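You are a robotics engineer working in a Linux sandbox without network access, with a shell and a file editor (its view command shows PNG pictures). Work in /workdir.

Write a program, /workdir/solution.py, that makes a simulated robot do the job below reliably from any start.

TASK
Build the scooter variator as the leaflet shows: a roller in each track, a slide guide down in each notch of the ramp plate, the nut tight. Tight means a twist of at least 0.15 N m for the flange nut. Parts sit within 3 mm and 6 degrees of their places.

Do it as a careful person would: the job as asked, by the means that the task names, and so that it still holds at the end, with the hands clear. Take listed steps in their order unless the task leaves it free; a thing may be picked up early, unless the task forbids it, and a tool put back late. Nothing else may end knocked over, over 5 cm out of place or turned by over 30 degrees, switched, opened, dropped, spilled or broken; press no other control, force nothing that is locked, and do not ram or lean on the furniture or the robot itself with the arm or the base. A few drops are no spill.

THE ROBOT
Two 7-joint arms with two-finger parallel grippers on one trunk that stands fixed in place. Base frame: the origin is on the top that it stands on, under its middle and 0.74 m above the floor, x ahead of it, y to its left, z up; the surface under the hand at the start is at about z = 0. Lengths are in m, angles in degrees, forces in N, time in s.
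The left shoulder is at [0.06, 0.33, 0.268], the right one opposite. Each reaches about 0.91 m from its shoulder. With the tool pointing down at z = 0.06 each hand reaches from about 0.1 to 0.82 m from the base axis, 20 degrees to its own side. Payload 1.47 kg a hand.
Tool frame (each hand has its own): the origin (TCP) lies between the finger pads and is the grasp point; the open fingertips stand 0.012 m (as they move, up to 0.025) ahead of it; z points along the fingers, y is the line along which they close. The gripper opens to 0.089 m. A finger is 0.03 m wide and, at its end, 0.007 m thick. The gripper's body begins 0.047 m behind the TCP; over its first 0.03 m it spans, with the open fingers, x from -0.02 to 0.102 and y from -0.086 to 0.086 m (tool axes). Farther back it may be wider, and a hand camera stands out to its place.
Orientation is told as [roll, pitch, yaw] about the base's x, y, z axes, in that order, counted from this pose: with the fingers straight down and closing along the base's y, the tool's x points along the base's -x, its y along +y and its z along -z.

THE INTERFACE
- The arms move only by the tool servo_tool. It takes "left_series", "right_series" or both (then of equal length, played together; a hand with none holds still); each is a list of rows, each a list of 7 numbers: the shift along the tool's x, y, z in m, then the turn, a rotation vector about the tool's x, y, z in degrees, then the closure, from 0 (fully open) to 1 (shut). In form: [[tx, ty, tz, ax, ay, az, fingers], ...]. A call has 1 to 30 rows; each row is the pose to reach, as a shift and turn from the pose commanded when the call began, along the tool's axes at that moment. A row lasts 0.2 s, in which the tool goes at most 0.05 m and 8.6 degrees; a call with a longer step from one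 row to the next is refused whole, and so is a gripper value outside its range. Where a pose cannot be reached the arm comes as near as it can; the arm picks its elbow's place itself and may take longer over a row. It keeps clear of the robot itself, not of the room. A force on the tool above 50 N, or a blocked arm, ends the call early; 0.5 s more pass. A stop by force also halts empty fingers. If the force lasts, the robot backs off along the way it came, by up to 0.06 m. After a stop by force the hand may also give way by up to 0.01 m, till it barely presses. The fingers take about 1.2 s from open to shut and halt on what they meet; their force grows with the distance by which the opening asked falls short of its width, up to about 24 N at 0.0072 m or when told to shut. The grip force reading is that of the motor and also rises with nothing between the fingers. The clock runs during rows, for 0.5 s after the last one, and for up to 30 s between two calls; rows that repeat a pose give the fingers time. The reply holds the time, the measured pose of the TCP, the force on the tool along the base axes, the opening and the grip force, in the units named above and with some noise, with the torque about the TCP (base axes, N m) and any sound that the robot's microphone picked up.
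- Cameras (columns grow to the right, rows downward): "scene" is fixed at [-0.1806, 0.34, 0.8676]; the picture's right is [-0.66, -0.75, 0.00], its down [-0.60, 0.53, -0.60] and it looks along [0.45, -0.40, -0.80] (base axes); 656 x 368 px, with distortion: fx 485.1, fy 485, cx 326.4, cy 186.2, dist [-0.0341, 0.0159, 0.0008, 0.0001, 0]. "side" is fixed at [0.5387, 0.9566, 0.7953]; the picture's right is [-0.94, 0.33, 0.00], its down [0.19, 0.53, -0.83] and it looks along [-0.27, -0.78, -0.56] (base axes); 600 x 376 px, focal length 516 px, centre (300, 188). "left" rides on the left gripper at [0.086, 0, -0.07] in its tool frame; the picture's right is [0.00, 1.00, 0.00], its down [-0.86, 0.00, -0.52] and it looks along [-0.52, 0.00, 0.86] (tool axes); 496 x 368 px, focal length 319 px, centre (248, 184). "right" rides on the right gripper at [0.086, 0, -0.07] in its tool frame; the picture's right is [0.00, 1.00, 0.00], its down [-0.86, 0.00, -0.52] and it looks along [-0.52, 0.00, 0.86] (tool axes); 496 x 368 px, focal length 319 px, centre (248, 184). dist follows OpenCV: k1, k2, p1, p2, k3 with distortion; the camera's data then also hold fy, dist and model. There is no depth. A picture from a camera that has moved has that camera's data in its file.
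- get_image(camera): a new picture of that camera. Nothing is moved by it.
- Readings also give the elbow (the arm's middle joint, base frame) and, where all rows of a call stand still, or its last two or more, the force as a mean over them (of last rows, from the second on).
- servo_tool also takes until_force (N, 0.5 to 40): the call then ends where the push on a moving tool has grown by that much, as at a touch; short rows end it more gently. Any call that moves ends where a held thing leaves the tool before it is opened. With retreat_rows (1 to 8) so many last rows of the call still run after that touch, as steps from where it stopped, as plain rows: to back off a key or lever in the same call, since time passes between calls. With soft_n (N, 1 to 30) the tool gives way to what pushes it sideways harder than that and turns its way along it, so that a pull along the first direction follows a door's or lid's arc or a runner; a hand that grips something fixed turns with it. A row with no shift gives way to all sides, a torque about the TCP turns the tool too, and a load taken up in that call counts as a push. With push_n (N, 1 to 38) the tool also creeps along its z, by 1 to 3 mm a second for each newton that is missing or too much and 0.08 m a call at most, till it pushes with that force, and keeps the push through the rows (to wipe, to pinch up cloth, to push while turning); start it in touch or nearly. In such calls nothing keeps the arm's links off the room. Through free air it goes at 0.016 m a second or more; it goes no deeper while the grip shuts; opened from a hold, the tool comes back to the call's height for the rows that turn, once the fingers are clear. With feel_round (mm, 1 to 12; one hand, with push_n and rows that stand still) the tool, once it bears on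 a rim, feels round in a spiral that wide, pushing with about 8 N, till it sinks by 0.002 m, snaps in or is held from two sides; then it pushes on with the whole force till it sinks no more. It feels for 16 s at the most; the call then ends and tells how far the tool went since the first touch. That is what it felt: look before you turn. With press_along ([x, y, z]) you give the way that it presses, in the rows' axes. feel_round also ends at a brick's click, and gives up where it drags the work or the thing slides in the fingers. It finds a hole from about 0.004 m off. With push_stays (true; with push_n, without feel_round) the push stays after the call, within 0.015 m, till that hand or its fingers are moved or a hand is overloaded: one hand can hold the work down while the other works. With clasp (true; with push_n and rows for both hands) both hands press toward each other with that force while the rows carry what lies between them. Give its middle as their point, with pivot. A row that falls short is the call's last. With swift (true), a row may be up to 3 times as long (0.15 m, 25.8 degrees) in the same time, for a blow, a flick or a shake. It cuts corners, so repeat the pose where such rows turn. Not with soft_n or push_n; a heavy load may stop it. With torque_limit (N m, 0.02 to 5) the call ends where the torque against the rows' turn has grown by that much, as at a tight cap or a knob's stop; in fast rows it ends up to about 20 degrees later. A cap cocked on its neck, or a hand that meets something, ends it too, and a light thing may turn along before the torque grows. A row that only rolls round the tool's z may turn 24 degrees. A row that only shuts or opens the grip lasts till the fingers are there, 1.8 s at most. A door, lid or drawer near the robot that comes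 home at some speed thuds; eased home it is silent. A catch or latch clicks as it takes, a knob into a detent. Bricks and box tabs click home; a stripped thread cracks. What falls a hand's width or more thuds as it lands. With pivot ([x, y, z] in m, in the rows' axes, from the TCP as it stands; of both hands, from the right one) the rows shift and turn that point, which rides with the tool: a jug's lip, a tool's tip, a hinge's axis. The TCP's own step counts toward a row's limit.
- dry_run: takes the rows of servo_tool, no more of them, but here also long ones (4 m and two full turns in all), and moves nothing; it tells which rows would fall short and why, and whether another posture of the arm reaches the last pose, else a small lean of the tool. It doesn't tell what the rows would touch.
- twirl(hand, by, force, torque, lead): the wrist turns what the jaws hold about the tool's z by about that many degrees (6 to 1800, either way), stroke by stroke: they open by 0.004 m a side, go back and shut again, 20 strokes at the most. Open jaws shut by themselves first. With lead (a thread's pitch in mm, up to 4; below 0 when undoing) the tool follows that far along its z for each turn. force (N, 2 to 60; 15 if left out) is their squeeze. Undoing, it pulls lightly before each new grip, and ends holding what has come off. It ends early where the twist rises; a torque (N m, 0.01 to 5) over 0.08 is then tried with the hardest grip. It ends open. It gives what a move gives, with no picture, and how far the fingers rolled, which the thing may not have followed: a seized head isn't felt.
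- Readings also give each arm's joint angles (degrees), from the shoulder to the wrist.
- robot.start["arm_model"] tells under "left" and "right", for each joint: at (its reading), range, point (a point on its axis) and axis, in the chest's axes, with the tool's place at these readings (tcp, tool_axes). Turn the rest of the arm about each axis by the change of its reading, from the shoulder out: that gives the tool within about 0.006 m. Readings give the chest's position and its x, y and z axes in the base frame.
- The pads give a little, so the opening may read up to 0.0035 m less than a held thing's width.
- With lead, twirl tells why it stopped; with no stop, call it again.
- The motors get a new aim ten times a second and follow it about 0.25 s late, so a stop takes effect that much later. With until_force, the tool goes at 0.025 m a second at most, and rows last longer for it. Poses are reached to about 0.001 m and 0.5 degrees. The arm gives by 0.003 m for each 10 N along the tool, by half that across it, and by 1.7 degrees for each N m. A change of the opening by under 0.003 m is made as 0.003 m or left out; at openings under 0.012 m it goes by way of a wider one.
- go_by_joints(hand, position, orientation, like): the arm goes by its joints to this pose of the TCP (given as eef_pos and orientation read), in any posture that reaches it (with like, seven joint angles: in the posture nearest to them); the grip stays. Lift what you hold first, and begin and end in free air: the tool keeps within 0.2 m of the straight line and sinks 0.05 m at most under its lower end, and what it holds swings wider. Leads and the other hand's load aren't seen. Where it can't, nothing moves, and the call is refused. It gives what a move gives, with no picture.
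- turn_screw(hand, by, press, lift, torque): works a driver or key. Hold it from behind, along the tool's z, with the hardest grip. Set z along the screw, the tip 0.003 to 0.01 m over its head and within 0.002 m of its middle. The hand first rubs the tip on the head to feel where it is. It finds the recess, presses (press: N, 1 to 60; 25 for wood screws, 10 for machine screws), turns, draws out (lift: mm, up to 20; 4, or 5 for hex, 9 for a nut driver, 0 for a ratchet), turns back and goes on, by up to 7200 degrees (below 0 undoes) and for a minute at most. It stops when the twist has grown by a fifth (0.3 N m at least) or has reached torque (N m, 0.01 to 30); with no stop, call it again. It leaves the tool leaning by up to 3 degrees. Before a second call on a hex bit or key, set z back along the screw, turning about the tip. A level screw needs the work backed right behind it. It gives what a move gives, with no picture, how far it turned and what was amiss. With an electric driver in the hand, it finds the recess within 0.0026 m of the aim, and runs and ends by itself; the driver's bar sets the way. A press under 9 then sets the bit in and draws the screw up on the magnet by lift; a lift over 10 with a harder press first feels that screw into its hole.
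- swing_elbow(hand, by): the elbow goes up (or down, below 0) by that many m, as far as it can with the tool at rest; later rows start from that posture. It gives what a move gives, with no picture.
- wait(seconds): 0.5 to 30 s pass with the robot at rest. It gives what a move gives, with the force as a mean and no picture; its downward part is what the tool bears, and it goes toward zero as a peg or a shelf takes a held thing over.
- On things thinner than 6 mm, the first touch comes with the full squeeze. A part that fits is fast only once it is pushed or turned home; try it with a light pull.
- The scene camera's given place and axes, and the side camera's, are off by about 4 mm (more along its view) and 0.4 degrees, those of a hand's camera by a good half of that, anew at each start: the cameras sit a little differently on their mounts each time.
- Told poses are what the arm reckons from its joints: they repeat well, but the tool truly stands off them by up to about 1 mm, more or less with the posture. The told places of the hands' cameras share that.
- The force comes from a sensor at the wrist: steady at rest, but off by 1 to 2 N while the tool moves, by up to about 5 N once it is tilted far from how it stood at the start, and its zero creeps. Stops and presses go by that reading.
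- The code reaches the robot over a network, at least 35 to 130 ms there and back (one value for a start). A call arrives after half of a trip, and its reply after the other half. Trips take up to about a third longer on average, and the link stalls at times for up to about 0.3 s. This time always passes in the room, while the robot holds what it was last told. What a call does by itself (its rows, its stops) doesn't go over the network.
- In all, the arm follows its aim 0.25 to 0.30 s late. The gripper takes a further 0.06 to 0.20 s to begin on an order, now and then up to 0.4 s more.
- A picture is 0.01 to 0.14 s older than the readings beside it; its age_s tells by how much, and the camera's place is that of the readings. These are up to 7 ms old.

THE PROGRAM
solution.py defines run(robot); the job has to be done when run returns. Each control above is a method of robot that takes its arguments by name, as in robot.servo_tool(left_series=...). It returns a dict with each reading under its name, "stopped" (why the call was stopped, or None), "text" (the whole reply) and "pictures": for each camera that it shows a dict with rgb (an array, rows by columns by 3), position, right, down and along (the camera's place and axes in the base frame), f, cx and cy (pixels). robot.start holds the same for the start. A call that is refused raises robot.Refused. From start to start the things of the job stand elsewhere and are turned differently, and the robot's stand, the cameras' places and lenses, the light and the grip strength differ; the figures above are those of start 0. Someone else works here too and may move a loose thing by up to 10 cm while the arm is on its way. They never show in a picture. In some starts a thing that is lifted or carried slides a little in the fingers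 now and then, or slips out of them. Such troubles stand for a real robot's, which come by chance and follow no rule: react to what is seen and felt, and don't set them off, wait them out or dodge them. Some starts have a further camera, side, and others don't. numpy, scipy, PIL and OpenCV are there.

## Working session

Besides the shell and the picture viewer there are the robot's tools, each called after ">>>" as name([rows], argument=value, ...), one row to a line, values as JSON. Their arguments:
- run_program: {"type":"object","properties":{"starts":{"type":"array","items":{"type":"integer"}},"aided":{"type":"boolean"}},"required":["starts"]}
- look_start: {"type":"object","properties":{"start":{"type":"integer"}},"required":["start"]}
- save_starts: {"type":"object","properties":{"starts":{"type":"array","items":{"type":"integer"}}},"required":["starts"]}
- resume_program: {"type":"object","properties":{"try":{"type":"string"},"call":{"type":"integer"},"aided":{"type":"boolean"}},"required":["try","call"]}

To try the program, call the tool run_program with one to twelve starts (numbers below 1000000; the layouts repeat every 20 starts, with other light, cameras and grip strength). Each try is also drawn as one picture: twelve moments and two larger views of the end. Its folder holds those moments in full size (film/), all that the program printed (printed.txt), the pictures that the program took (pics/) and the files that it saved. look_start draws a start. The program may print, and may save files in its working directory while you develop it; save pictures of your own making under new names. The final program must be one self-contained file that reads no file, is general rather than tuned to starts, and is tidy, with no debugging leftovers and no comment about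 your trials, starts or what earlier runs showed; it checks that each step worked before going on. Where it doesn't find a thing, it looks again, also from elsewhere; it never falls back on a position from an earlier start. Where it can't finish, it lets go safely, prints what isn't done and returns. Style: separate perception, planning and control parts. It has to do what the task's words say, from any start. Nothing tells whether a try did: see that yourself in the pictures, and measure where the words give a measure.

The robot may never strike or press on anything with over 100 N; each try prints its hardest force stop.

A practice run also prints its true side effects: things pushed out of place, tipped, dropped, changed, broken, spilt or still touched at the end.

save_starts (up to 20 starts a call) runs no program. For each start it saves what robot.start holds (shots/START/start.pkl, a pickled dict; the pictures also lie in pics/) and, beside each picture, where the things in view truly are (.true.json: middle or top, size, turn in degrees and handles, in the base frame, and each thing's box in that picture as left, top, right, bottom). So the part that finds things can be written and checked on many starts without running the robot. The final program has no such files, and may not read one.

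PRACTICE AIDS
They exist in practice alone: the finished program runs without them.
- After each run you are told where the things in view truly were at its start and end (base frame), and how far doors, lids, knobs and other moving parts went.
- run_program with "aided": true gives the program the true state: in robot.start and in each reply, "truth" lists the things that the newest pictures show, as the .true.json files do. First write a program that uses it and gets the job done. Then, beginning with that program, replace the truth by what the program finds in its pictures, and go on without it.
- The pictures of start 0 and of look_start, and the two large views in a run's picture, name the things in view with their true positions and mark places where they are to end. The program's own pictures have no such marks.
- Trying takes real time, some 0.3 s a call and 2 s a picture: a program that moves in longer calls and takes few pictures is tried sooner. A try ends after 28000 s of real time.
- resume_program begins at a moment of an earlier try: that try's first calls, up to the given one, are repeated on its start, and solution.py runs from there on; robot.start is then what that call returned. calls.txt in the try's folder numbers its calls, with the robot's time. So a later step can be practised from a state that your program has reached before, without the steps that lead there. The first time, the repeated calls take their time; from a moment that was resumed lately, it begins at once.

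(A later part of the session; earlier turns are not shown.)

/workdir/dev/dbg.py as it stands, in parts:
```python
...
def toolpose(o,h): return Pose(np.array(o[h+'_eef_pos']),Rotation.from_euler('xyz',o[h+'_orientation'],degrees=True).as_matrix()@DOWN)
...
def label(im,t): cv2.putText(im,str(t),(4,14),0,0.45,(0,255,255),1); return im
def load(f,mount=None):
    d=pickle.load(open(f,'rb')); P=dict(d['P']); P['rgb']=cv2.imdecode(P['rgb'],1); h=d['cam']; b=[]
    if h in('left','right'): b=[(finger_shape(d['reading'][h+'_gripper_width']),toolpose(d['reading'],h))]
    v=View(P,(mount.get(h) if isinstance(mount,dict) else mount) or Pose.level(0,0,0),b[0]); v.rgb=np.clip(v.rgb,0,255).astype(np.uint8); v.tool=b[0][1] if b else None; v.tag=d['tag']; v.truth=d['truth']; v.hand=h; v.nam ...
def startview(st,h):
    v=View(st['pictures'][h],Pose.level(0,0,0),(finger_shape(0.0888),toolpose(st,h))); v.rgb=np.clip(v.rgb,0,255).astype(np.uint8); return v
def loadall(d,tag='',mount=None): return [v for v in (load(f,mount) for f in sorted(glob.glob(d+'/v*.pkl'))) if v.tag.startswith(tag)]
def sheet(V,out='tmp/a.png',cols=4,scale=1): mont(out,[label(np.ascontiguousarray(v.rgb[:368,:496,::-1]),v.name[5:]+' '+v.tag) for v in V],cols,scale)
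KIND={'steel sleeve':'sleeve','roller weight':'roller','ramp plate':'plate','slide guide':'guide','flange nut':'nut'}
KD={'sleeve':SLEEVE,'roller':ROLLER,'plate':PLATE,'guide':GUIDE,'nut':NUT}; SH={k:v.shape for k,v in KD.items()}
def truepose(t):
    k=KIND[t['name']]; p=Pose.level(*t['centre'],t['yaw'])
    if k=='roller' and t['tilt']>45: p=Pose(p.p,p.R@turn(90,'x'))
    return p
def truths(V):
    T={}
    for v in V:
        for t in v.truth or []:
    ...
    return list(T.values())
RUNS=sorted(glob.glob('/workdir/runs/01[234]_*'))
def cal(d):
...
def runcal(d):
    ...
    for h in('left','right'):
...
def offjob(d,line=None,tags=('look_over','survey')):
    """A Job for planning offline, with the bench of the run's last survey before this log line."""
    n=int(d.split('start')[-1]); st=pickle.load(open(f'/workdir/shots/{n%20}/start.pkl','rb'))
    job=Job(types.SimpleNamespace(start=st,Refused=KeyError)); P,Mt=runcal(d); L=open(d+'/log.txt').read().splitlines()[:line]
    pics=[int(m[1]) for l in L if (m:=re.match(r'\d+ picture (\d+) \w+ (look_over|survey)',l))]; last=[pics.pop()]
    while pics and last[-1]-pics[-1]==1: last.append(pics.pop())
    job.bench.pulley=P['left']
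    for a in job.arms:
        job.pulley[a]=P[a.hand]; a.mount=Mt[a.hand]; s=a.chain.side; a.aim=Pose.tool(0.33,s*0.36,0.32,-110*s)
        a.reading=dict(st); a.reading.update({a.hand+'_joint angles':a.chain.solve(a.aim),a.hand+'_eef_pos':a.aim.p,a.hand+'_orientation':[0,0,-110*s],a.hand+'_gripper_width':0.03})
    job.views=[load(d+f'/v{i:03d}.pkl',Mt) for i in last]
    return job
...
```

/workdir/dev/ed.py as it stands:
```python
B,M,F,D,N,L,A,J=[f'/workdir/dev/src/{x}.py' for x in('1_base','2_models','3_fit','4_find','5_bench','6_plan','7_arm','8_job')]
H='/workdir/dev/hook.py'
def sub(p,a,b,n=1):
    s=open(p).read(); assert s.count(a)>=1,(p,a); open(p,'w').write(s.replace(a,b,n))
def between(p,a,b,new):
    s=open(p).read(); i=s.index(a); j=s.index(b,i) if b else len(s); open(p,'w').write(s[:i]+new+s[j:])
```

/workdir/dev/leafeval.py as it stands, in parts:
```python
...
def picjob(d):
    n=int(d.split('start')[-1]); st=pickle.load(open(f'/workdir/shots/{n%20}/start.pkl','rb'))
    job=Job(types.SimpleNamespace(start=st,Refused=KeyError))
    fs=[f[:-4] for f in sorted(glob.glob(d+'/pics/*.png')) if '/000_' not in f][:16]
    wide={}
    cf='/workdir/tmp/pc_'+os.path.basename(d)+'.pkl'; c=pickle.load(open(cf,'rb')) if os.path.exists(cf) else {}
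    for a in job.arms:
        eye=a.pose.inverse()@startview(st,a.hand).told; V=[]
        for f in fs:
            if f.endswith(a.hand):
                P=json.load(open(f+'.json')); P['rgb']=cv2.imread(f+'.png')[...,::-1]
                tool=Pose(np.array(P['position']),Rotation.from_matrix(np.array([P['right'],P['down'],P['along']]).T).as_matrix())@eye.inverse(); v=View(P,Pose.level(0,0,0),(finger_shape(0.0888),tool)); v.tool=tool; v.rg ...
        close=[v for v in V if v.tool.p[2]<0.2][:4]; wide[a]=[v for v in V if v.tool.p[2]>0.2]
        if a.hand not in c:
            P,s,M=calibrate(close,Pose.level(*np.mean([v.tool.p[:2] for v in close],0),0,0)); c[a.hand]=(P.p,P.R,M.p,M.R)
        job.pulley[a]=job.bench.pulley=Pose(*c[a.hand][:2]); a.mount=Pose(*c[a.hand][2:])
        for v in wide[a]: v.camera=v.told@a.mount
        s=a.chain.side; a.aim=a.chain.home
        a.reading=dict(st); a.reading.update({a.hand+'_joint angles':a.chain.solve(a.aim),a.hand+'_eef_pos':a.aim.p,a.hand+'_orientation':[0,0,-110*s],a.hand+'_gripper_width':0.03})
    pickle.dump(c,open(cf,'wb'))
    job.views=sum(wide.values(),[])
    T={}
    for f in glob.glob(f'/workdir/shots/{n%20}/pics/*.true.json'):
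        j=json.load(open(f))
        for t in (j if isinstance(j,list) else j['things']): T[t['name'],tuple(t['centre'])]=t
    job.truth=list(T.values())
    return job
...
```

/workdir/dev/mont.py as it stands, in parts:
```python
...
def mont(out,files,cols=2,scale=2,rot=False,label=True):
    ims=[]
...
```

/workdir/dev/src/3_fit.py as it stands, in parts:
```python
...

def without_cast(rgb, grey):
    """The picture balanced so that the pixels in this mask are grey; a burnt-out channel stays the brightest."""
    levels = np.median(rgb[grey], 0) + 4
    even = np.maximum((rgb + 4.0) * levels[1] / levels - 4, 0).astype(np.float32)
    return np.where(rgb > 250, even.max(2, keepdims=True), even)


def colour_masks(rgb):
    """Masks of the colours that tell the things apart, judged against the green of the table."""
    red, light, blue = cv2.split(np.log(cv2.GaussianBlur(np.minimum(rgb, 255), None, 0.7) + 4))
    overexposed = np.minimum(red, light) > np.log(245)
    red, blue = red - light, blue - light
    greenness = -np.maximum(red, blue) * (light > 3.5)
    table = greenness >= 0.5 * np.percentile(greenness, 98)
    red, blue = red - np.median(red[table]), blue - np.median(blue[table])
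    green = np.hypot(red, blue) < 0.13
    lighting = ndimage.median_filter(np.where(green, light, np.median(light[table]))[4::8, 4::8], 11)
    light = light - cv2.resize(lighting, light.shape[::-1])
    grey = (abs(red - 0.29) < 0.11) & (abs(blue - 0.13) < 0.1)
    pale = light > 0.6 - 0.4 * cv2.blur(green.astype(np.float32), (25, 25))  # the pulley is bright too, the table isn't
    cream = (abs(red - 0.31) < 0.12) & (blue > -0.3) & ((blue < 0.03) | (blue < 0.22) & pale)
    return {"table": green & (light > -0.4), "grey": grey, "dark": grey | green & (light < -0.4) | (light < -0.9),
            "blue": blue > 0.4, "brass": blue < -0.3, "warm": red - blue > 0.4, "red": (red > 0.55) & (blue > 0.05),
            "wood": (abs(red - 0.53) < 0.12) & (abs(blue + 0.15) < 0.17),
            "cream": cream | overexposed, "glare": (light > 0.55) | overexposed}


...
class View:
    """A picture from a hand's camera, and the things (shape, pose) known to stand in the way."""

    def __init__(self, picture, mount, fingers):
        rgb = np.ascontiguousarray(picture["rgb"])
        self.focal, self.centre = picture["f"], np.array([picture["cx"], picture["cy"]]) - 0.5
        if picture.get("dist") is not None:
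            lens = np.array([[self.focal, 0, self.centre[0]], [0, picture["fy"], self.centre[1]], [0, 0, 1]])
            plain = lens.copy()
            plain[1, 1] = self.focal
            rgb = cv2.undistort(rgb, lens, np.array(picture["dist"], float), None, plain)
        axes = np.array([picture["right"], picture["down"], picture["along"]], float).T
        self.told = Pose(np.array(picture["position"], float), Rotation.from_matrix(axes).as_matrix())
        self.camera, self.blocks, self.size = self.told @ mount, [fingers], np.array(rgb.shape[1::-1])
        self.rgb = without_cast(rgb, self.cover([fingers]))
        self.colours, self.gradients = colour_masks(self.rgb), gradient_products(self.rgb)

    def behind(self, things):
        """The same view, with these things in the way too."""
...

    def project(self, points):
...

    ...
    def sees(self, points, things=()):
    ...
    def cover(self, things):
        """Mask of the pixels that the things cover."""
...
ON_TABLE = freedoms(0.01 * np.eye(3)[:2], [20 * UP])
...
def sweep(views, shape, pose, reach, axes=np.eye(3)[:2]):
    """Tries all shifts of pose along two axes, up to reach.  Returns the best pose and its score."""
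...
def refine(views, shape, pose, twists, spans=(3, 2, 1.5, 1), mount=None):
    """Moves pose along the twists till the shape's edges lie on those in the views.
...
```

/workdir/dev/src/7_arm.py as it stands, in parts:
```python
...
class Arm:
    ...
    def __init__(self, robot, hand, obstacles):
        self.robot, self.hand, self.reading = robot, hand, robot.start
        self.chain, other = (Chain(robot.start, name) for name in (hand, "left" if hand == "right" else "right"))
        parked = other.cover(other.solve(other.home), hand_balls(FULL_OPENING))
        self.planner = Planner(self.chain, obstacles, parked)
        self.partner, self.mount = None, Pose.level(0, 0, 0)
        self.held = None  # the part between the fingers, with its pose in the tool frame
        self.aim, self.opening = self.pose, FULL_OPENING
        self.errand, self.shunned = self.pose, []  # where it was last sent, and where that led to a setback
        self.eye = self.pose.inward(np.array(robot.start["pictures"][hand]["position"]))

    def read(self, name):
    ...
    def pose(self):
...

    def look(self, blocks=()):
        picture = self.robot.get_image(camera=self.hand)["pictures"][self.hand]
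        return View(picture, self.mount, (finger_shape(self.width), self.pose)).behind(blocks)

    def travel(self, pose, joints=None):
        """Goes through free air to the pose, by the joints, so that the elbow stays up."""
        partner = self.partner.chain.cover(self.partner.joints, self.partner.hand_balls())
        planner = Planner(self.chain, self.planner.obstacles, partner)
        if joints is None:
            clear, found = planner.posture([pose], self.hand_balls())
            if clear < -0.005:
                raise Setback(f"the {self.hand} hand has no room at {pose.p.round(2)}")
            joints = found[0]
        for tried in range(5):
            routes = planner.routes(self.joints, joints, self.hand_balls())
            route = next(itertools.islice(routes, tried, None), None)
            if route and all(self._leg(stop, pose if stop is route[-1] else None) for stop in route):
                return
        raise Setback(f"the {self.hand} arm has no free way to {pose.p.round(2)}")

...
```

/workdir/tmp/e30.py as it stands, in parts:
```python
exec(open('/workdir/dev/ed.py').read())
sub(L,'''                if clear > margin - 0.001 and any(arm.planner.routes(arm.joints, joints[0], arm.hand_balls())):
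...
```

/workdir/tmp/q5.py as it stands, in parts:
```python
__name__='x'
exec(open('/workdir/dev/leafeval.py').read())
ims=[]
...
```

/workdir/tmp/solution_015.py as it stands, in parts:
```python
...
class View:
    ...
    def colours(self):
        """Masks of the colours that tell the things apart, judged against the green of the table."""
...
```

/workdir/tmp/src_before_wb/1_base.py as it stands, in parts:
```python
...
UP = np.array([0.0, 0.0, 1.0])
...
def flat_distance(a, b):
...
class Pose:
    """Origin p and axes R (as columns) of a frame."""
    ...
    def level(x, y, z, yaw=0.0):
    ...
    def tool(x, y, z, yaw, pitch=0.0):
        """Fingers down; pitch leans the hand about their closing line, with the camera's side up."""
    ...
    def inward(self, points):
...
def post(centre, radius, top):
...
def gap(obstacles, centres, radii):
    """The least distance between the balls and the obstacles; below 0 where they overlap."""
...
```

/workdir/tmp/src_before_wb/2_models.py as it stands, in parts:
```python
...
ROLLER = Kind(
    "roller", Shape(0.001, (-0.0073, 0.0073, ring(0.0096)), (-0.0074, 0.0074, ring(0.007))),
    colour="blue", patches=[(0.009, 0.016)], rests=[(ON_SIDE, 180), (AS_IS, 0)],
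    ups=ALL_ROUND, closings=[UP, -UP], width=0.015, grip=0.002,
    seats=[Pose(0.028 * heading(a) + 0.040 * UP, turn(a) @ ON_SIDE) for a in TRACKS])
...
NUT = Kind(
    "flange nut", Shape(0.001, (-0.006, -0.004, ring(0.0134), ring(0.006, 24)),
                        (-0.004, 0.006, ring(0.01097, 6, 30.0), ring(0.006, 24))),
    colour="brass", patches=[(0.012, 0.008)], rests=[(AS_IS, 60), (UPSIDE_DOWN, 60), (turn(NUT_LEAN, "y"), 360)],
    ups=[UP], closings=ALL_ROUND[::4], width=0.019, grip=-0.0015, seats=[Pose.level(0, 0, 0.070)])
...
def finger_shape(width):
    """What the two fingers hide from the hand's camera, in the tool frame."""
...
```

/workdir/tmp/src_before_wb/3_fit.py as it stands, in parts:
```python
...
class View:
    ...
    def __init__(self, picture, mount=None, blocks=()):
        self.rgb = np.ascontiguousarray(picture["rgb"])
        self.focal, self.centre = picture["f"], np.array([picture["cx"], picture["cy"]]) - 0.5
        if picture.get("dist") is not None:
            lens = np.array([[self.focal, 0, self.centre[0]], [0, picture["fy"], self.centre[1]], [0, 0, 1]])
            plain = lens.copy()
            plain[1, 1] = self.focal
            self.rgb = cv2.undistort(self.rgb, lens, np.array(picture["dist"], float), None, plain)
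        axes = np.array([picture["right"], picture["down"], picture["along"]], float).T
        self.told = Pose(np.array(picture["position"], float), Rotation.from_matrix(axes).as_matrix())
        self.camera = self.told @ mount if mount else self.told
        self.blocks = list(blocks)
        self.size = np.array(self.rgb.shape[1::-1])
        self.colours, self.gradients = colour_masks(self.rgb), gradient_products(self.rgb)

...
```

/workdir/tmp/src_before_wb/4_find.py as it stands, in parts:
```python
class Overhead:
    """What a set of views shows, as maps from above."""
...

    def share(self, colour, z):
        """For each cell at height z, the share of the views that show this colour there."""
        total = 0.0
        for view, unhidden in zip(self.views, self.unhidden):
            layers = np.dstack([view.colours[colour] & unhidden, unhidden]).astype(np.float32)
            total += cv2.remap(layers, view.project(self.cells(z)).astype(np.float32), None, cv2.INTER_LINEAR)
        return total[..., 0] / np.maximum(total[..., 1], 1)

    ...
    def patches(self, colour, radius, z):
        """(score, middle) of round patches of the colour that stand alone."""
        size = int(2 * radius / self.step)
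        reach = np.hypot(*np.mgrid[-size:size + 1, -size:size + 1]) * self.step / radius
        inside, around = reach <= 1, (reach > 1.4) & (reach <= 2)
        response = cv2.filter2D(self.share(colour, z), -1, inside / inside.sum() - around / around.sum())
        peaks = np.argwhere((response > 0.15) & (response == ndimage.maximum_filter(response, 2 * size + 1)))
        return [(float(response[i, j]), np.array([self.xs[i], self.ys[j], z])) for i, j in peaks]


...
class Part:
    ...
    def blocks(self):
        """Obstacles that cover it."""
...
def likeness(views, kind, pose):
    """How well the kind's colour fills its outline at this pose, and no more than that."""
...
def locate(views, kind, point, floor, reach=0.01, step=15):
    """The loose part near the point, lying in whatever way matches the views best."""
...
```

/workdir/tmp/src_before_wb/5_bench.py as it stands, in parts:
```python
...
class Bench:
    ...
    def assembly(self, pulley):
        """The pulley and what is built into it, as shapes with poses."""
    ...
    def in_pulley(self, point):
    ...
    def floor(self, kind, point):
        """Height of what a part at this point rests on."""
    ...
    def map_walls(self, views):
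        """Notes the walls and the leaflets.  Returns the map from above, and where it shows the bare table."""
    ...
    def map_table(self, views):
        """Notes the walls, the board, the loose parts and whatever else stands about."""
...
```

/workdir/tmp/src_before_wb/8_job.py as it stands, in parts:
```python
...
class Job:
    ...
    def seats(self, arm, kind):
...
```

View /workdir/tmp/a.png

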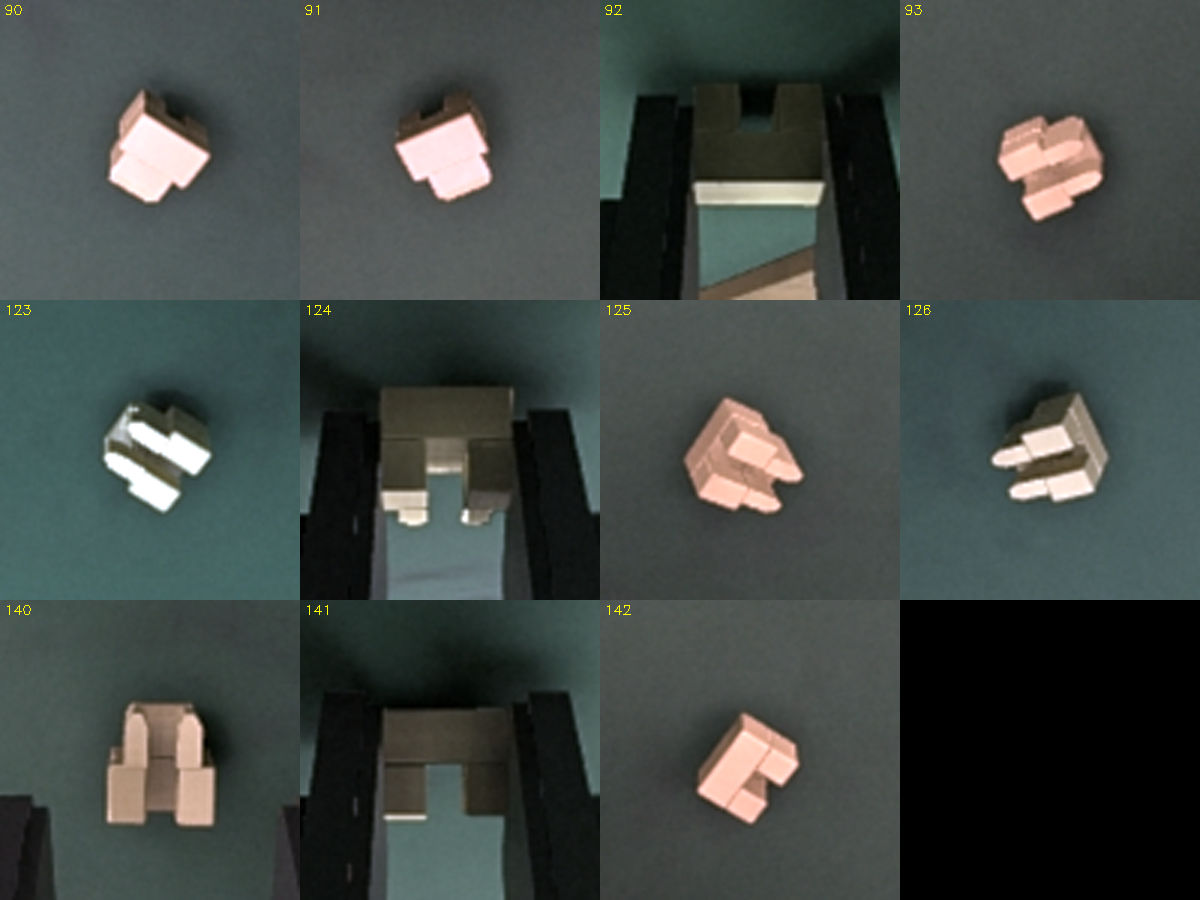

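```bash
cd /workdir && cat > tmp/q9.py <<'E'
exec(open('/workdir/dev/dbg.py').read())
import matplotlib; matplotlib.use('Agg')
E
python3 tmp/q9.py 2>&1 | tail -1; cat > tmp/q9.py <<'E'
exec(open('/workdir/dev/dbg.py').read())
ims=[]
for d,h in (('057_start340','right'),('057_start413','left'),('057_start304','left')):
    out=[];pics=[]
    for f in sorted(glob.glob(f'runs/{d}/v*.pkl')):
        q=pickle.load(open(f,'rb'))
        if q['cam']!=h: continue
        v=load(f); raw=cv2.imdecode(q['P']['rgb'],1); m=v.cover(v.blocks[:1]); c=np.median(raw[m],0)+4
        t=np.median(raw[v.colours['table']],0)+4
        out.append(f"{f[-7:-4]} f{c[1]-4:.0f} {np.log(c[0]/c[1]):.2f} {np.log(c[2]/c[1]):.2f} t {np.log(t[0]/t[1]):.2f} {np.log(t[2]/t[1]):.2f}"); pics.append((np.log(t[0]/t[1]),label(np.ascontiguousarray(raw[...,::-1]),f[5:])))
    print(d,' | '.join(out[::len(out)//12])); pics.sort(key=first); ims+=[pics[i][1] for i in (0,len(pics)//2,-2,-1)]
mont('tmp/a.png',ims,4,0.7)
E
python3 tmp/q9.py
```

```text
ModuleNotFoundError: No module named 'matplotlib'
057_start340 005 f30 0.72 -0.53 t 0.36 -0.51 | 006 f36 0.73 -0.47 t 0.35 -0.49 | 007 f30 0.69 -0.48 t 0.35 -0.48 | 008 f31 0.69 -0.51 t 0.36 -0.49 | 013 f28 0.71 -0.58 t 0.72 -0.52 | 014 f26 0.64 -0.57 t 0.68 -0.55 | 015 f31 0.68 -0.51 t 0.34 -0.50 | 016 f33 0.72 -0.48 t 0.36 -0.49 | 017 f37 0.68 -0.46 t 0.35 -0.48 | 080 f51 0.57 -0.48 t 0.34 -0.49 | 081 f37 0.56 -0.49 t 0.39 -0.55 | 082 f47 0.39 -0.56 t 0.41 -0.54 | 083 f62 0.58 -0.45 t 0.35 -0.48 | 084 f69 0.49 -0.46 t 0.36 -0.45 | 085 f75 0.43 -0.48 t 0.35 -0.46 | 086 f46 0.65 -0.42 t 0.36 -0.48 | 087 f45 0.74 -0.46 t 0.35 -0.49 | 088 f37 0.69 -0.46 t 0.35 -0.50 | 089 f40 0.74 -0.45 t 0.36 -0.47 | 090 f36 0.67 -0.47 t 0.36 -0.49 | 091 f63 0.50 -0.44 t 0.35 -0.47 | 092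 f40 0.62 -0.49 t 0.35 -0.48 | 093 f41 0.65 -0.47 t 0.35 -0.48
057_start413 001 f37 -0.05 -0.10 t -0.27 -0.20 | 018 f46 -0.02 -0.13 t -0.28 -0.20 | 027 f57 -0.03 -0.10 t -0.26 -0.18 | 036 f93 -0.26 -0.19 t -0.26 -0.20 | 045 f84 -0.16 -0.13 t -0.24 -0.18 | 054 f78 -0.28 -0.20 t -0.25 -0.19 | 063 f48 -0.10 -0.12 t -0.26 -0.19 | 072 f92 -0.26 -0.18 t -0.28 -0.20 | 081 f38 0.00 -0.10 t -0.28 -0.19 | 098 f34 0.00 -0.11 t -0.27 -0.19 | 115 f36 -0.03 -0.08 t -0.28 -0.20 | 124 f52 0.00 -0.15 t -0.28 -0.19 | 141 f58 -0.02 -0.14 t -0.27 -0.20
057_start304 001 f27 0.00 -0.07 t -0.28 -0.17 | 010 f21 -0.08 -0.13 t -0.30 -0.17 | 022 f23 -0.04 -0.08 t -0.29 -0.16 | 041 f67 -0.26 -0.15 t -0.27 -0.15 | 046 f58 -0.10 -0.03 t -0.30 -0.17 | 051 f61 -0.24 -0.17 t -0.29 -0.17 | 056 f30 -0.03 -0.13 t -0.29 -0.18 | 061 f74 -0.26 -0.15 t -0.29 -0.16 | 066 f53 -0.28 -0.21 t 0.04 -0.06 | 071 f45 -0.28 -0.18 t -0.29 -0.16 | 083 f41 -0.17 -0.17 t -0.30 -0.17 | 088 f65 -0.26 -0.16 t -0.29 -0.16 | 107 f41 -0.17 -0.17 t -0.28 -0.15
```

View /workdir/tmp/a.png

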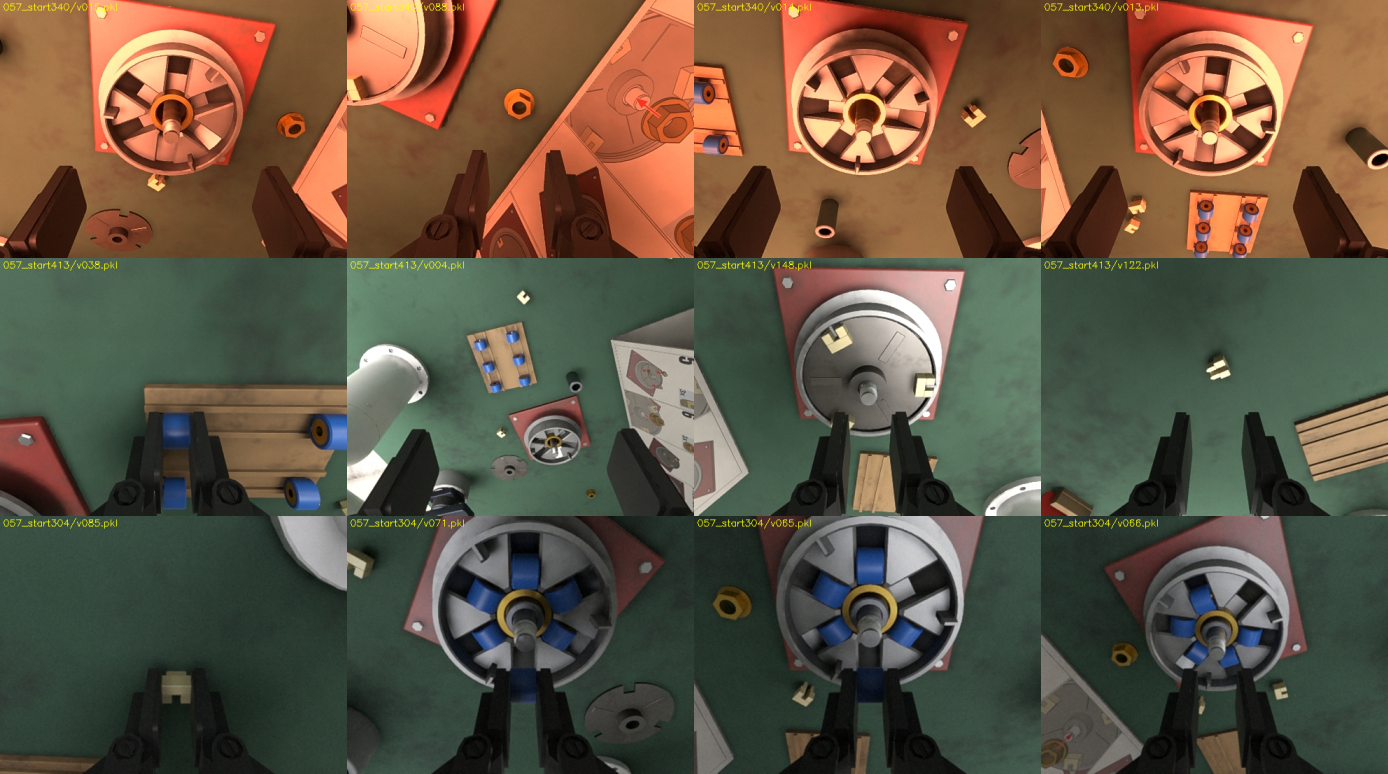

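```bash
cd /workdir && python3 - <<'E'
exec(open('dev/ed.py').read())
between(F,'def without_cast','def colour_masks','''def white_balance(view):
    """Gains for the colour channels that make the open fingers in this view grey."""
    levels = np.median(view.rgb[view.cover(view.blocks)], 0) + 4
    return levels[1] / levels


def balanced(rgb, gains):
    """The picture with these gains; a burnt-out channel stays the brightest."""
    even = (rgb * gains).astype(np.float32)
    return np.where(rgb > 250, even.max(2, keepdims=True), even)


''')
sub(F,'def __init__(self, picture, mount, fingers):\n        rgb = np.ascontiguousarray(picture["rgb"])','def __init__(self, picture, mount, gains, blocks):\n        self.rgb = balanced(np.ascontiguousarray(picture["rgb"]), gains)')
sub(F,'            rgb = cv2.undistort(rgb,','            self.rgb = cv2.undistort(self.rgb,')
sub(F,'''        self.camera, self.blocks, self.size = self.told @ mount, [fingers], np.array(rgb.shape[1::-1])
        self.rgb = without_cast(rgb, self.cover([fingers]))
''','''        self.camera, self.blocks, self.size = self.told @ mount, blocks, np.array(self.rgb.shape[1::-1])
''')
sub(F,'greenness = -np.maximum(red, blue) *','greenness = -np.maximum(red, blue - 0.2) *')
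sub(F,'np.minimum(rgb, 255)','rgb')
between(A,'    def look(self','    def travel','''    def look(self, blocks=()):
        return self._view(self.robot.get_image(camera=self.hand)).behind(blocks)

    def _view(self, reply):
        return View(reply["pictures"][self.hand], self.mount, self.gains, [(finger_shape(self.width), self.pose)])

''')
sub(A,'''        self.partner, self.mount = None, Pose.level(0, 0, 0)
''','''        self.partner = None
''')
sub(A,'''        self.eye = self.pose.inward(np.array(robot.start["pictures"][hand]["position"]))
''','''        self.mount, self.gains = Pose.level(0, 0, 0), np.ones(3)  # of its camera, till they are measured
        view = self._view(robot.start)
        self.eye, self.gains = self.pose.inward(view.told.p), white_balance(view)
''')
between('dev/dbg.py','v=View(P,(mount',' v.rgb=np.clip',"v=View(P,(mount.get(h) if isinstance(mount,dict) else mount) or Pose.level(0,0,0),rungains(os.path.dirname(f),h),b);")
between('dev/dbg.py','def startview','def loadall','''def startview(st,h):
    a=st['pictures'][h],Pose.level(0,0,0); b=[(finger_shape(0.0888),toolpose(st,h))]
    v=View(*a,white_balance(View(*a,np.ones(3),b)),b); v.rgb=np.clip(v.rgb,0,255).astype(np.uint8); return v
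import functools
@functools.cache
def rungains(d,h):
    v=startview(pickle.load(open(f"/workdir/shots/{int(d.split('start')[-1])%20}/start.pkl",'rb')),h)
    fs=[f for f in sorted(glob.glob(f'{d}/pics/*_{h}.png')) if '/000_' not in f]
    if not fs: return np.ones(3)
    v.rgb=cv2.resize(cv2.imread(fs[0]),tuple(map(int,v.size)))[...,::-1]; return white_balance(v)
''')
sub('dev/leafeval.py',"v=View(P,Pose.level(0,0,0),(finger_shape(0.0888),tool))","v=View(P,Pose.level(0,0,0),rungains(d,a.hand),[(finger_shape(0.0888),tool)])")
E
cat > tmp/q9.py <<'E'
exec(open('/workdir/dev/dbg.py').read())
def tc(v):
    t=np.median(v.rgb[v.colours['table']],0)+4; return np.log(t[0]/t[1]),np.log(t[2]/t[1]),v.colours['table'].mean()
T=np.array([tc(startview(pickle.load(open(d,'rb')),h)) for d in glob.glob('/workdir/shots/*/start.pkl') for h in ('left','right')]); print(T.min(0),T.max(0))
for d in ('057_start340','057_start413','057_start304','049_start212'):
    T=np.array([tc(load(f)) for f in sorted(glob.glob(f'runs/{d}/v*.pkl'))]); print(d,T.min(0),T.max(0))
E
python3 tmp/q9.py
```

```text
[-0.3621 -0.1823  0.1344] [-0.2364 -0.0476  0.578 ]
057_start340 [-0.3657 -0.0755  0.3523] [-0.2131  0.0449  0.8056]
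057_start413 [-0.3185 -0.1643  0.3867] [-0.1995 -0.0774  0.8935]
057_start304 [-0.3163 -0.146   0.3219] [-0.2469 -0.087   0.8011]
049_start212 [-0.3155 -0.1562  0.2995] [-0.1946 -0.0805  0.8763]
```

```bash
cd /workdir && python3 - <<'E'
exec(open('dev/ed.py').read())
sub(F,'def white_balance(view):','''SRGB_TOE = 14.0  # a change of light scales a pixel's value plus this


def white_balance(view):''')
sub(F,'view.cover(view.blocks)], 0) + 4','view.cover(view.blocks)], 0) + SRGB_TOE')
sub(F,'even = (rgb * gains).astype(np.float32)','even = np.maximum((rgb + SRGB_TOE) * gains - SRGB_TOE, 0).astype(np.float32)')
E
cat > tmp/q10.py <<'E'
exec(open('/workdir/dev/dbg.py').read())
ims=[]
for d in ('049_start212','057_start335','057_start381','057_start304','057_start340','049_start218'):
    d='/workdir/runs/'+d; P,M=runcal(d); out={}
    for v in loadall(d,'examine',M):
        k=KD[v.tag.split()[-1]]; T=[p for n,p in truths([v]) if KD[n] is k and p.p[2]<0.03]
        if not T: continue
        p=min(T,key=lambda p:flat_distance(p.p,v.tool.p))
        if flat_distance(p.p,v.tool.p)>0.05: continue
        p,s,_=refine([v],k.shape,sweep([v],k.shape,p,0.003)[0],ON_TABLE); out.setdefault(k.name[:3]+v.hand[0],[]).append((s,likeness([v],k,p)))
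        if k is ROLLER and len(out[k.name[:3]+v.hand[0]])==11 or k is NUT and len(out[k.name[:3]+v.hand[0]])==1:
            u=v.project(p.p).astype(int); cut=lambda a:cv2.resize(np.ascontiguousarray(a[u[1]-35:u[1]+35,u[0]-35:u[0]+35]),(210,210),interpolation=0)
            ims+=[cut(v.rgb[...,::-1]),cut((np.dstack([v.colours[k.colour],v.colours['glare'],v.colours['glare']])*255).astype(np.uint8))]
    print(d[-3:],{k:np.min(x,0).round(2).tolist() for k,x in out.items()})
mont('tmp/a.png',ims,8,1)
E
python3 tmp/q10.py
```

```text
212 {'sler': [0.63, 0.84], 'roll': [0.52, 0.35], 'raml': [0.66, 0.96], 'slir': [0.75, 0.94], 'slil': [0.51, 0.9], 'flar': [0.73, 0.98]}
335 {'sler': [0.67, 0.66], 'roll': [0.51, 0.73], 'raml': [0.65, 0.98], 'ramr': [0.79, 0.94], 'slil': [0.47, 0.87], 'slir': [0.63, 0.83], 'flar': [0.66, 0.86]}
381 {'sler': [0.65, 0.67], 'roll': [0.49, 0.76], 'ramr': [0.8, 0.93], 'slir': [0.72, 0.8], 'slil': [0.63, 0.93], 'flal': [0.4, 0.75], 'flar': [0.71, 0.93]}
304 {'sler': [0.43, 0.79], 'roll': [0.52, 0.78], 'ramr': [0.66, 0.94], 'slil': [0.67, 0.98], 'slir': [0.69, 0.96], 'flar': [0.55, 0.99], 'flal': [0.71, 0.97]}
340 {'sler': [0.61, 0.88], 'slel': [0.65, 0.9], 'roll': [0.65, 0.76], 'raml': [0.76, 0.86], 'slil': [0.71, 0.81], 'slir': [0.7, 0.79], 'flar': [0.74, 0.93]}
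218 {'slel': [0.58, 0.83], 'roll': [0.63, 0.75], 'rolr': [0.63, 0.74], 'ramr': [0.79, 0.97], 'slil': [0.72, 0.88], 'flar': [0.7, 0.97]}
```

View /workdir/tmp/a.png

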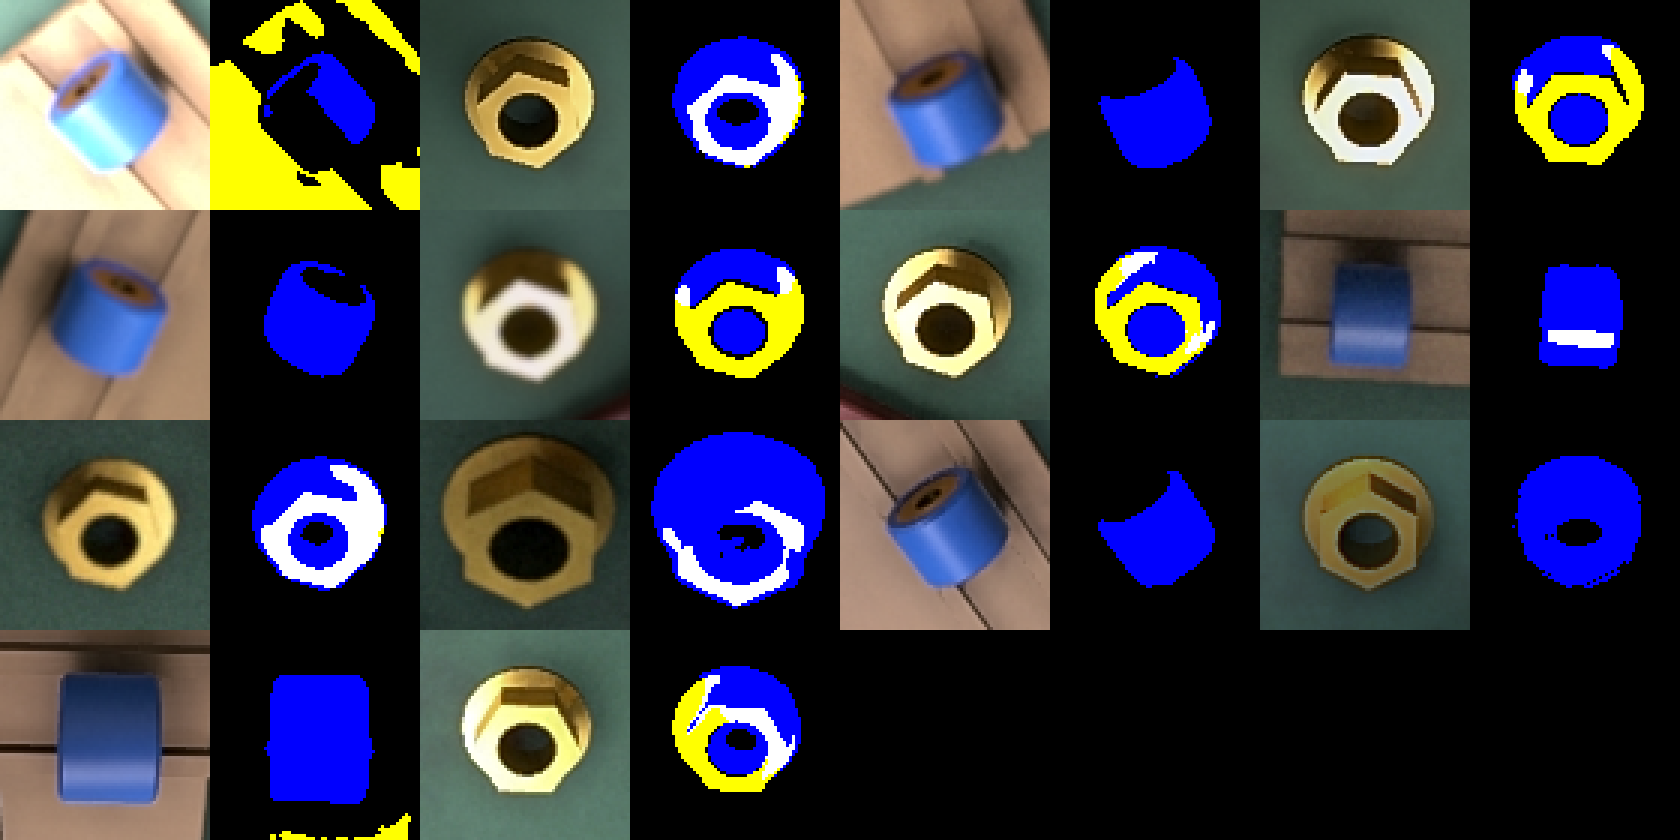

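```bash
cd /workdir && python3 - <<'E'
exec(open('dev/ed.py').read())
s=open(F).read()
if 'blue_burnt' not in s:
    sub(F,'    overexposed = np.minimum(red, light) > np.log(245)\n','    overexposed, blue_burnt = np.minimum(red, light) > np.log(245), blue > np.log(245)\n')
    between(F,'            "blue": blue > 0.4,','            "cream": cream','''            "blue": (blue > 0.4) | blue_burnt & (blue - red > 0.1), "brass": blue < -0.3, "warm": red - blue > 0.4,
            "red": (red > 0.55) & (blue > 0.05), "wood": (abs(red - 0.53) < 0.12) & (abs(blue + 0.15) < 0.17),
''')
E
sed -n 1,75p dev/src/3_fit.py; python3 tmp/q10.py | cut -c1-200
cat > tmp/q11.py <<'E'
exec(open('/workdir/dev/dbg.py').read())
from multiprocessing import Pool
def one(d):
    L=open(d+'/log.txt').read().splitlines(); n=next(i for i,l in enumerate(L) if '# loose' in l)
    job=offjob(d,n+1); b=job.bench; T=truths(job.views); out=[]
    views=[v.behind(b.assembly(b.pulley)) for v in job.views]; b.map_walls(views)
    c=Overhead(views,(-0.02,0.76),(-0.7,0.7)); base=[post(b.pulley.p,0.053,1.0)]+[post(f,0.065,1.0) for f in b.feet]
    for name in ('plate','roller','nut','sleeve','guide'):
        kind=KD[name]; taken=list(base); k=0
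        for s,p in sorted((q for r,z in kind.patches for q in c.patches(kind.colour,r,z)),key=first,reverse=True):
            if gap(taken,p*[1,1,0],0.002)>0 and gap(b.fixed,p,0.002)>0 and k<{'sleeve':25,'guide':10,'roller':9}.get(name,6):
                k+=1; part=locate(views,kind,p,b.floor(kind,p*[1,1,0]),0.005,30); taken.append(post(p,0.8*kind.shape.radius+0.004,1.0))
                out.append((name,any(m==name and flat_distance(q.p,p)<0.012+0.01*(name=='plate') for m,q in T),s,part.score,sum(bool(v.sees(p[None])[0]) for v in views),p))
        base+=[x for m,q in T if m==name for x in Part(kind,q).blocks()]
    return d,out
DD=[d for d in sorted(glob.glob('/workdir/runs/04[89]_*')+glob.glob('/workdir/runs/057_*'))]
with Pool(2) as p: R=p.map(one,DD)
pickle.dump(R,open('/workdir/tmp/cands.pkl','wb'))
E
time OMP_NUM_THREADS=1 python3 tmp/q11.py
```

```text
# ======================================================================================
# Perception
# ======================================================================================

SRGB_TOE = 14.0  # a change of light scales a pixel's value plus this


def white_balance(view):
    """Gains for the colour channels that make the open fingers in this view grey."""
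    levels = np.median(view.rgb[view.cover(view.blocks)], 0) + SRGB_TOE
    return levels[1] / levels


def balanced(rgb, gains):
    """The picture with these gains; a burnt-out channel stays the brightest."""
    even = np.maximum((rgb + SRGB_TOE) * gains - SRGB_TOE, 0).astype(np.float32)
    return np.where(rgb > 250, even.max(2, keepdims=True), even)


def colour_masks(rgb):
    """Masks of the colours that tell the things apart, judged against the green of the table."""
    red, light, blue = cv2.split(np.log(cv2.GaussianBlur(rgb, None, 0.7) + 4))
    overexposed, blue_burnt = np.minimum(red, light) > np.log(245), blue > np.log(245)
    red, blue = red - light, blue - light
    greenness = -np.maximum(red, blue - 0.2) * (light > 3.5)
    table = greenness >= 0.5 * np.percentile(greenness, 98)
    red, blue = red - np.median(red[table]), blue - np.median(blue[table])
    green = np.hypot(red, blue) < 0.13
    lighting = ndimage.median_filter(np.where(green, light, np.median(light[table]))[4::8, 4::8], 11)
    light = light - cv2.resize(lighting, light.shape[::-1])
    grey = (abs(red - 0.29) < 0.11) & (abs(blue - 0.13) < 0.1)
    pale = light > 0.6 - 0.4 * cv2.blur(green.astype(np.float32), (25, 25))  # the pulley is bright too, the table isn't
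    cream = (abs(red - 0.31) < 0.12) & (blue > -0.3) & ((blue < 0.03) | (blue < 0.22) & pale)
    return {"table": green & (light > -0.4), "grey": grey, "dark": grey | green & (light < -0.4) | (light < -0.9),
            "blue": (blue > 0.4) | blue_burnt & (blue - red > 0.1), "brass": blue < -0.3, "warm": red - blue > 0.4,
            "red": (red > 0.55) & (blue > 0.05), "wood": (abs(red - 0.53) < 0.12) & (abs(blue + 0.15) < 0.17),
            "cream": cream | overexposed, "glare": (light > 0.55) | overexposed}


def gradient_products(rgb):
    """Products of the relative colour gradients, at twice the picture's size."""
    image = cv2.resize(rgb, None, fx=2, fy=2, interpolation=cv2.INTER_CUBIC)
    image = cv2.GaussianBlur(image, None, 1.0)
    level = cv2.GaussianBlur(image.mean(2), None, 6.0)[..., None] + 25.0
    gx, gy = (cv2.Sobel(image, cv2.CV_32F, *order) / (4 * level) for order in ((1, 0), (0, 1)))
    return np.dstack([(gx * gx).mean(2), (gx * gy).mean(2), (gy * gy).mean(2)])


class View:
    """A picture from a hand's camera, and the things (shape, pose) known to stand in the way."""

    def __init__(self, picture, mount, gains, blocks):
        self.rgb = balanced(np.ascontiguousarray(picture["rgb"]), gains)
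        self.focal, self.centre = picture["f"], np.array([picture["cx"], picture["cy"]]) - 0.5
        if picture.get("dist") is not None:
            lens = np.array([[self.focal, 0, self.centre[0]], [0, picture["fy"], self.centre[1]], [0, 0, 1]])
            plain = lens.copy()
            plain[1, 1] = self.focal
            self.rgb = cv2.undistort(self.rgb, lens, np.array(picture["dist"], float), None, plain)
        axes = np.array([picture["right"], picture["down"], picture["along"]], float).T
        self.told = Pose(np.array(picture["position"], float), Rotation.from_matrix(axes).as_matrix())
        self.camera, self.blocks, self.size = self.told @ mount, blocks, np.array(self.rgb.shape[1::-1])
        self.colours, self.gradients = colour_masks(self.rgb), gradient_products(self.rgb)

    def behind(self, things):
        """The same view, with these things in the way too."""
        view = copy.copy(self)
        view.blocks = self.blocks + list(things)
        return view

    def project(self, points):
        local = self.camera.inward(points)
        return self.focal * local[..., :2] / np.maximum(local[..., 2:], 1e-3) + self.centre
212 {'sler': [0.63, 0.84], 'roll': [0.52, 0.69], 'raml': [0.66, 0.96], 'slir': [0.75, 0.94], 'slil': [0.51, 0.9], 'flar': [0.73, 0.98]}
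335 {'sler': [0.67, 0.66], 'roll': [0.51, 0.73], 'raml': [0.65, 0.98], 'ramr': [0.79, 0.94], 'slil': [0.47, 0.87], 'slir': [0.63, 0.83], 'flar': [0.66, 0.86]}
381 {'sler': [0.65, 0.67], 'roll': [0.49, 0.76], 'ramr': [0.8, 0.93], 'slir': [0.72, 0.8], 'slil': [0.63, 0.93], 'flal': [0.4, 0.75], 'flar': [0.71, 0.93]}
304 {'sler': [0.43, 0.79], 'roll': [0.52, 0.78], 'ramr': [0.66, 0.94], 'slil': [0.67, 0.98], 'slir': [0.69, 0.96], 'flar': [0.55, 0.99], 'flal': [0.71, 0.97]}
340 {'sler': [0.61, 0.88], 'slel': [0.65, 0.9], 'roll': [0.65, 0.76], 'raml': [0.76, 0.86], 'slil': [0.71, 0.81], 'slir': [0.7, 0.79], 'flar': [0.74, 0.93]}
218 {'slel': [0.58, 0.83], 'roll': [0.63, 0.75], 'rolr': [0.63, 0.74], 'ramr': [0.79, 0.97], 'slil': [0.72, 0.88], 'flar': [0.7, 0.97]}
real	5m25.837s
user	9m1.142s
sys	0m6.946s
```

```bash
cd /workdir && python3 - <<'E'
import pickle,numpy as np
R=pickle.load(open('tmp/cands.pkl','rb'))
for label,f in (('s*q',lambda s,q,n:s*q),('s*q^2',lambda s,q,n:s**.5*q),('n/(n+.5)',lambda s,q,n:s*q*max(n,1)/(max(n,1)+.5)),('n/(n+1)',lambda s,q,n:s*q*max(n,1)/(max(n,1)+1)),('sqrt n/(n+1)',lambda s,q,n:q*(s*max(n,1)/(max(n,1)+1))**.5),('n/max(n,2)',lambda s,q,n:s*q*max(n,1)/max(n,2)),('q',lambda s,q,n:q)):
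    out=[]
    for name in ('plate','roller','nut','sleeve','guide'):
        r=[]
        for d,C in R:
            t=sorted([f(*c[2:5]) for c in C if c[0]==name and c[1]])[-{'roller':6,'guide':3}.get(name,1):]; fa=[f(*c[2:5]) for c in C if c[0]==name and not c[1]]
            r.append((round(min(t,default=0)/max(fa+[1e-3]),2),d[-3:]))
        out.append(f'{name} '+' '.join(f'{a}@{b}' for a,b in sorted(r)[:3]))
    print(label.ljust(13),' | '.join(out))
for d,C in R:
    if d.endswith('210'): print([(c[1],round(c[2],2),round(c[3],2),c[4]) for c in C if c[0]=='nut'])
print(sorted((c[4],round(c[2]*c[3],2),c[0]) for d,C in R for c in C if c[1])[:14])
E
```

```text
s*q           plate 2.96@201 3.92@204 4.18@209 | roller 186.57@304 226.19@212 260.5@215 | nut 0.58@210 1.73@204 2.2@208 | sleeve 0.5@211 1.18@214 1.27@215 | guide 1.16@204 1.18@215 1.29@212
s*q^2         plate 2.87@201 3.57@204 3.7@209 | roller 240.83@304 300.56@212 304.89@215 | nut 0.77@210 2.08@204 2.35@208 | sleeve 0.54@211 1.17@214 1.24@304 | guide 1.16@212 1.17@204 1.23@215
n/(n+.5)      plate 3.81@201 5.04@204 5.55@210 | roller 169.61@304 205.63@212 240.47@215 | nut 0.8@210 2.4@204 2.93@208 | sleeve 0.65@211 1.57@214 1.69@304 | guide 1.56@214 1.58@215 1.61@204
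n/(n+1)       plate 4.44@201 5.88@204 6.47@210 | roller 155.47@304 188.49@212 223.29@215 | nut 0.99@210 2.97@204 3.52@208 | sleeve 0.75@211 1.88@214 2.03@215 | guide 1.64@214 1.86@204 1.9@215
sqrt n/(n+1)  plate 3.51@201 4.37@204 4.68@209 | roller 219.85@304 274.37@212 282.28@215 | nut 1.0@210 2.72@204 2.97@208 | sleeve 0.66@211 1.49@214 1.57@304 | guide 1.4@214 1.42@212 1.54@204
n/max(n,2)    plate 5.93@201 7.84@204 8.37@209 | roller 186.57@304 226.19@212 260.5@215 | nut 1.16@210 3.47@204 4.4@208 | sleeve 1.0@211 2.36@214 2.51@205 | guide 1.46@214 1.7@213 1.8@204
q             plate 2.78@201 3.25@204 3.27@209 | roller 310.87@304 348.05@214 356.84@215 | nut 1.02@210 2.1@304 2.18@209 | sleeve 0.58@211 1.06@218 1.17@214 | guide 0.97@212 1.19@204 1.19@214
[(False, 0.63, 0.28, 1), (False, 0.54, 0.27, 1), (True, 0.36, 0.29, 6), (False, 0.34, 0.15, 1)]
[(1, 0.54, 'guide'), (2, 0.41, 'sleeve'), (2, 0.45, 'guide'), (2, 0.5, 'guide'), (2, 0.53, 'guide'), (2, 0.53, 'roller'), (2, 0.54, 'guide'), (2, 0.54, 'roller'), (2, 0.55, 'roller'), (2, 0.55, 'roller'), (2, 0.55, 'roller'), (2, 0.55, 'sleeve'), (2, 0.56, 'roller'), (2, 0.57, 'roller')]
```

```bash
cd /workdir && python3 - <<'E'
exec(open('dev/ed.py').read())
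sub(D,'''    def share(self, colour, z):
        """For each cell at height z, the share of the views that show this colour there."""''','''    def share(self, colour, z, quorum=1):
        """For each cell at height z, the share of the views (counted as quorum at least) that show this colour."""''')
sub(D,'np.maximum(total[..., 1], 1)','np.maximum(total[..., 1], quorum)')
sub(D,'cv2.filter2D(self.share(colour, z), -1','cv2.filter2D(self.share(colour, z, 2), -1')
import pickle
R=pickle.load(open('tmp/cands.pkl','rb'))
for d,C in R:
    if d.endswith('211'): print([(c[1],round(c[2],2),round(c[3],2),c[4],c[5].round(3).tolist()) for c in C if c[0]=='sleeve' and (c[1] or c[3]>0.25)])
E
grep -n -E "PRINT|locate sleeve|loose" runs/049_start211/log.txt | head -8 | sed 's/.*flange/../' | cut -c1-200
cat > tmp/q12.py <<'E'
exec(open('/workdir/dev/dbg.py').read())
from multiprocessing import Pool
def one(a):
    d,n=a; job=offjob(d,n+1); b=job.bench; T=truths(job.views)
    T=[(k,p) for k,p in T if not b.in_pulley(p.p+0.02*UP)]
    for name,k in KD.items():
        c=len([1 for i,(m,p) in enumerate(T) if m==name and not any(m2==m and flat_distance(p.p,q.p)<0.004 for m2,q in T[:i])])
        for i in range(len(k.seats)-c): b.built[k,i]=k.seats[i]
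    t=time.process_time(); b.map_table(job.views); t=time.process_time()-t
    return d[-3:],n,round(t),[(k,p.p) for k,p in T if not any(q.kind is KD[k] and flat_distance(q.pose.p,p.p)<0.007 for q in b.loose)]
DD=[(d,i) for d in sorted(sum((glob.glob(f'/workdir/runs/{a}*') for a in sys.argv[1:]),[])) for i,l in enumerate(open(d+'/log.txt')) if '# loose' in l]
with Pool(2) as p: R=p.map(one,DD,1)
print(len(R),'surveys; worst cpu',max(r[2] for r in R),'missed:',[r for r in R if r[3]])
E
OMP_NUM_THREADS=1 python3 tmp/q12.py 048 049 057; awk 'length>120' dev/src/*.py
```

```text
[(False, 0.84, 0.91, 1, [0.73, -0.558, 0.015]), (True, 0.73, 0.53, 3, [0.466, -0.15, 0.041])]
..', [224, -84, 7], 0.6), ('sleeve', [741, -562, 12], 0.51), ('slide ', [485, 183, 9], 0.63), ('slide ', [259, 253, 9], 0.44), ('slide ', [188, 82, 9], 0.48)]
46:   # locate sleeve [748.0, -569.6, 12.0] [90.0, -0.1, -0.1] 0.08
50:   # locate sleeve [748.0, -566.1, 12.0] [90.0, -0.5, -0.5] 0.11
52:   # PRINT Setback: the sleeve isn't where it was seen.
..', [223, -84, 7], 0.62), ('sleeve', [467, -150, 21], 0.5), ('slide ', [485, 183, 9], 0.6), ('slide ', [259, 254, 10], 0.46), ('slide ', [187, 82, 9], 0.48)]
84:   # locate sleeve [467.3, -148.8, 20.7] [0.0, 0.0, 0.4] 0.63
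90:   # locate sleeve [467.8, -149.5, 19.9] [-0.6, -0.5, -5.3] 0.66
148:   # PRINT Setback: the roller slipped out of the fingers.
51 surveys; worst cpu 26 missed: []
```

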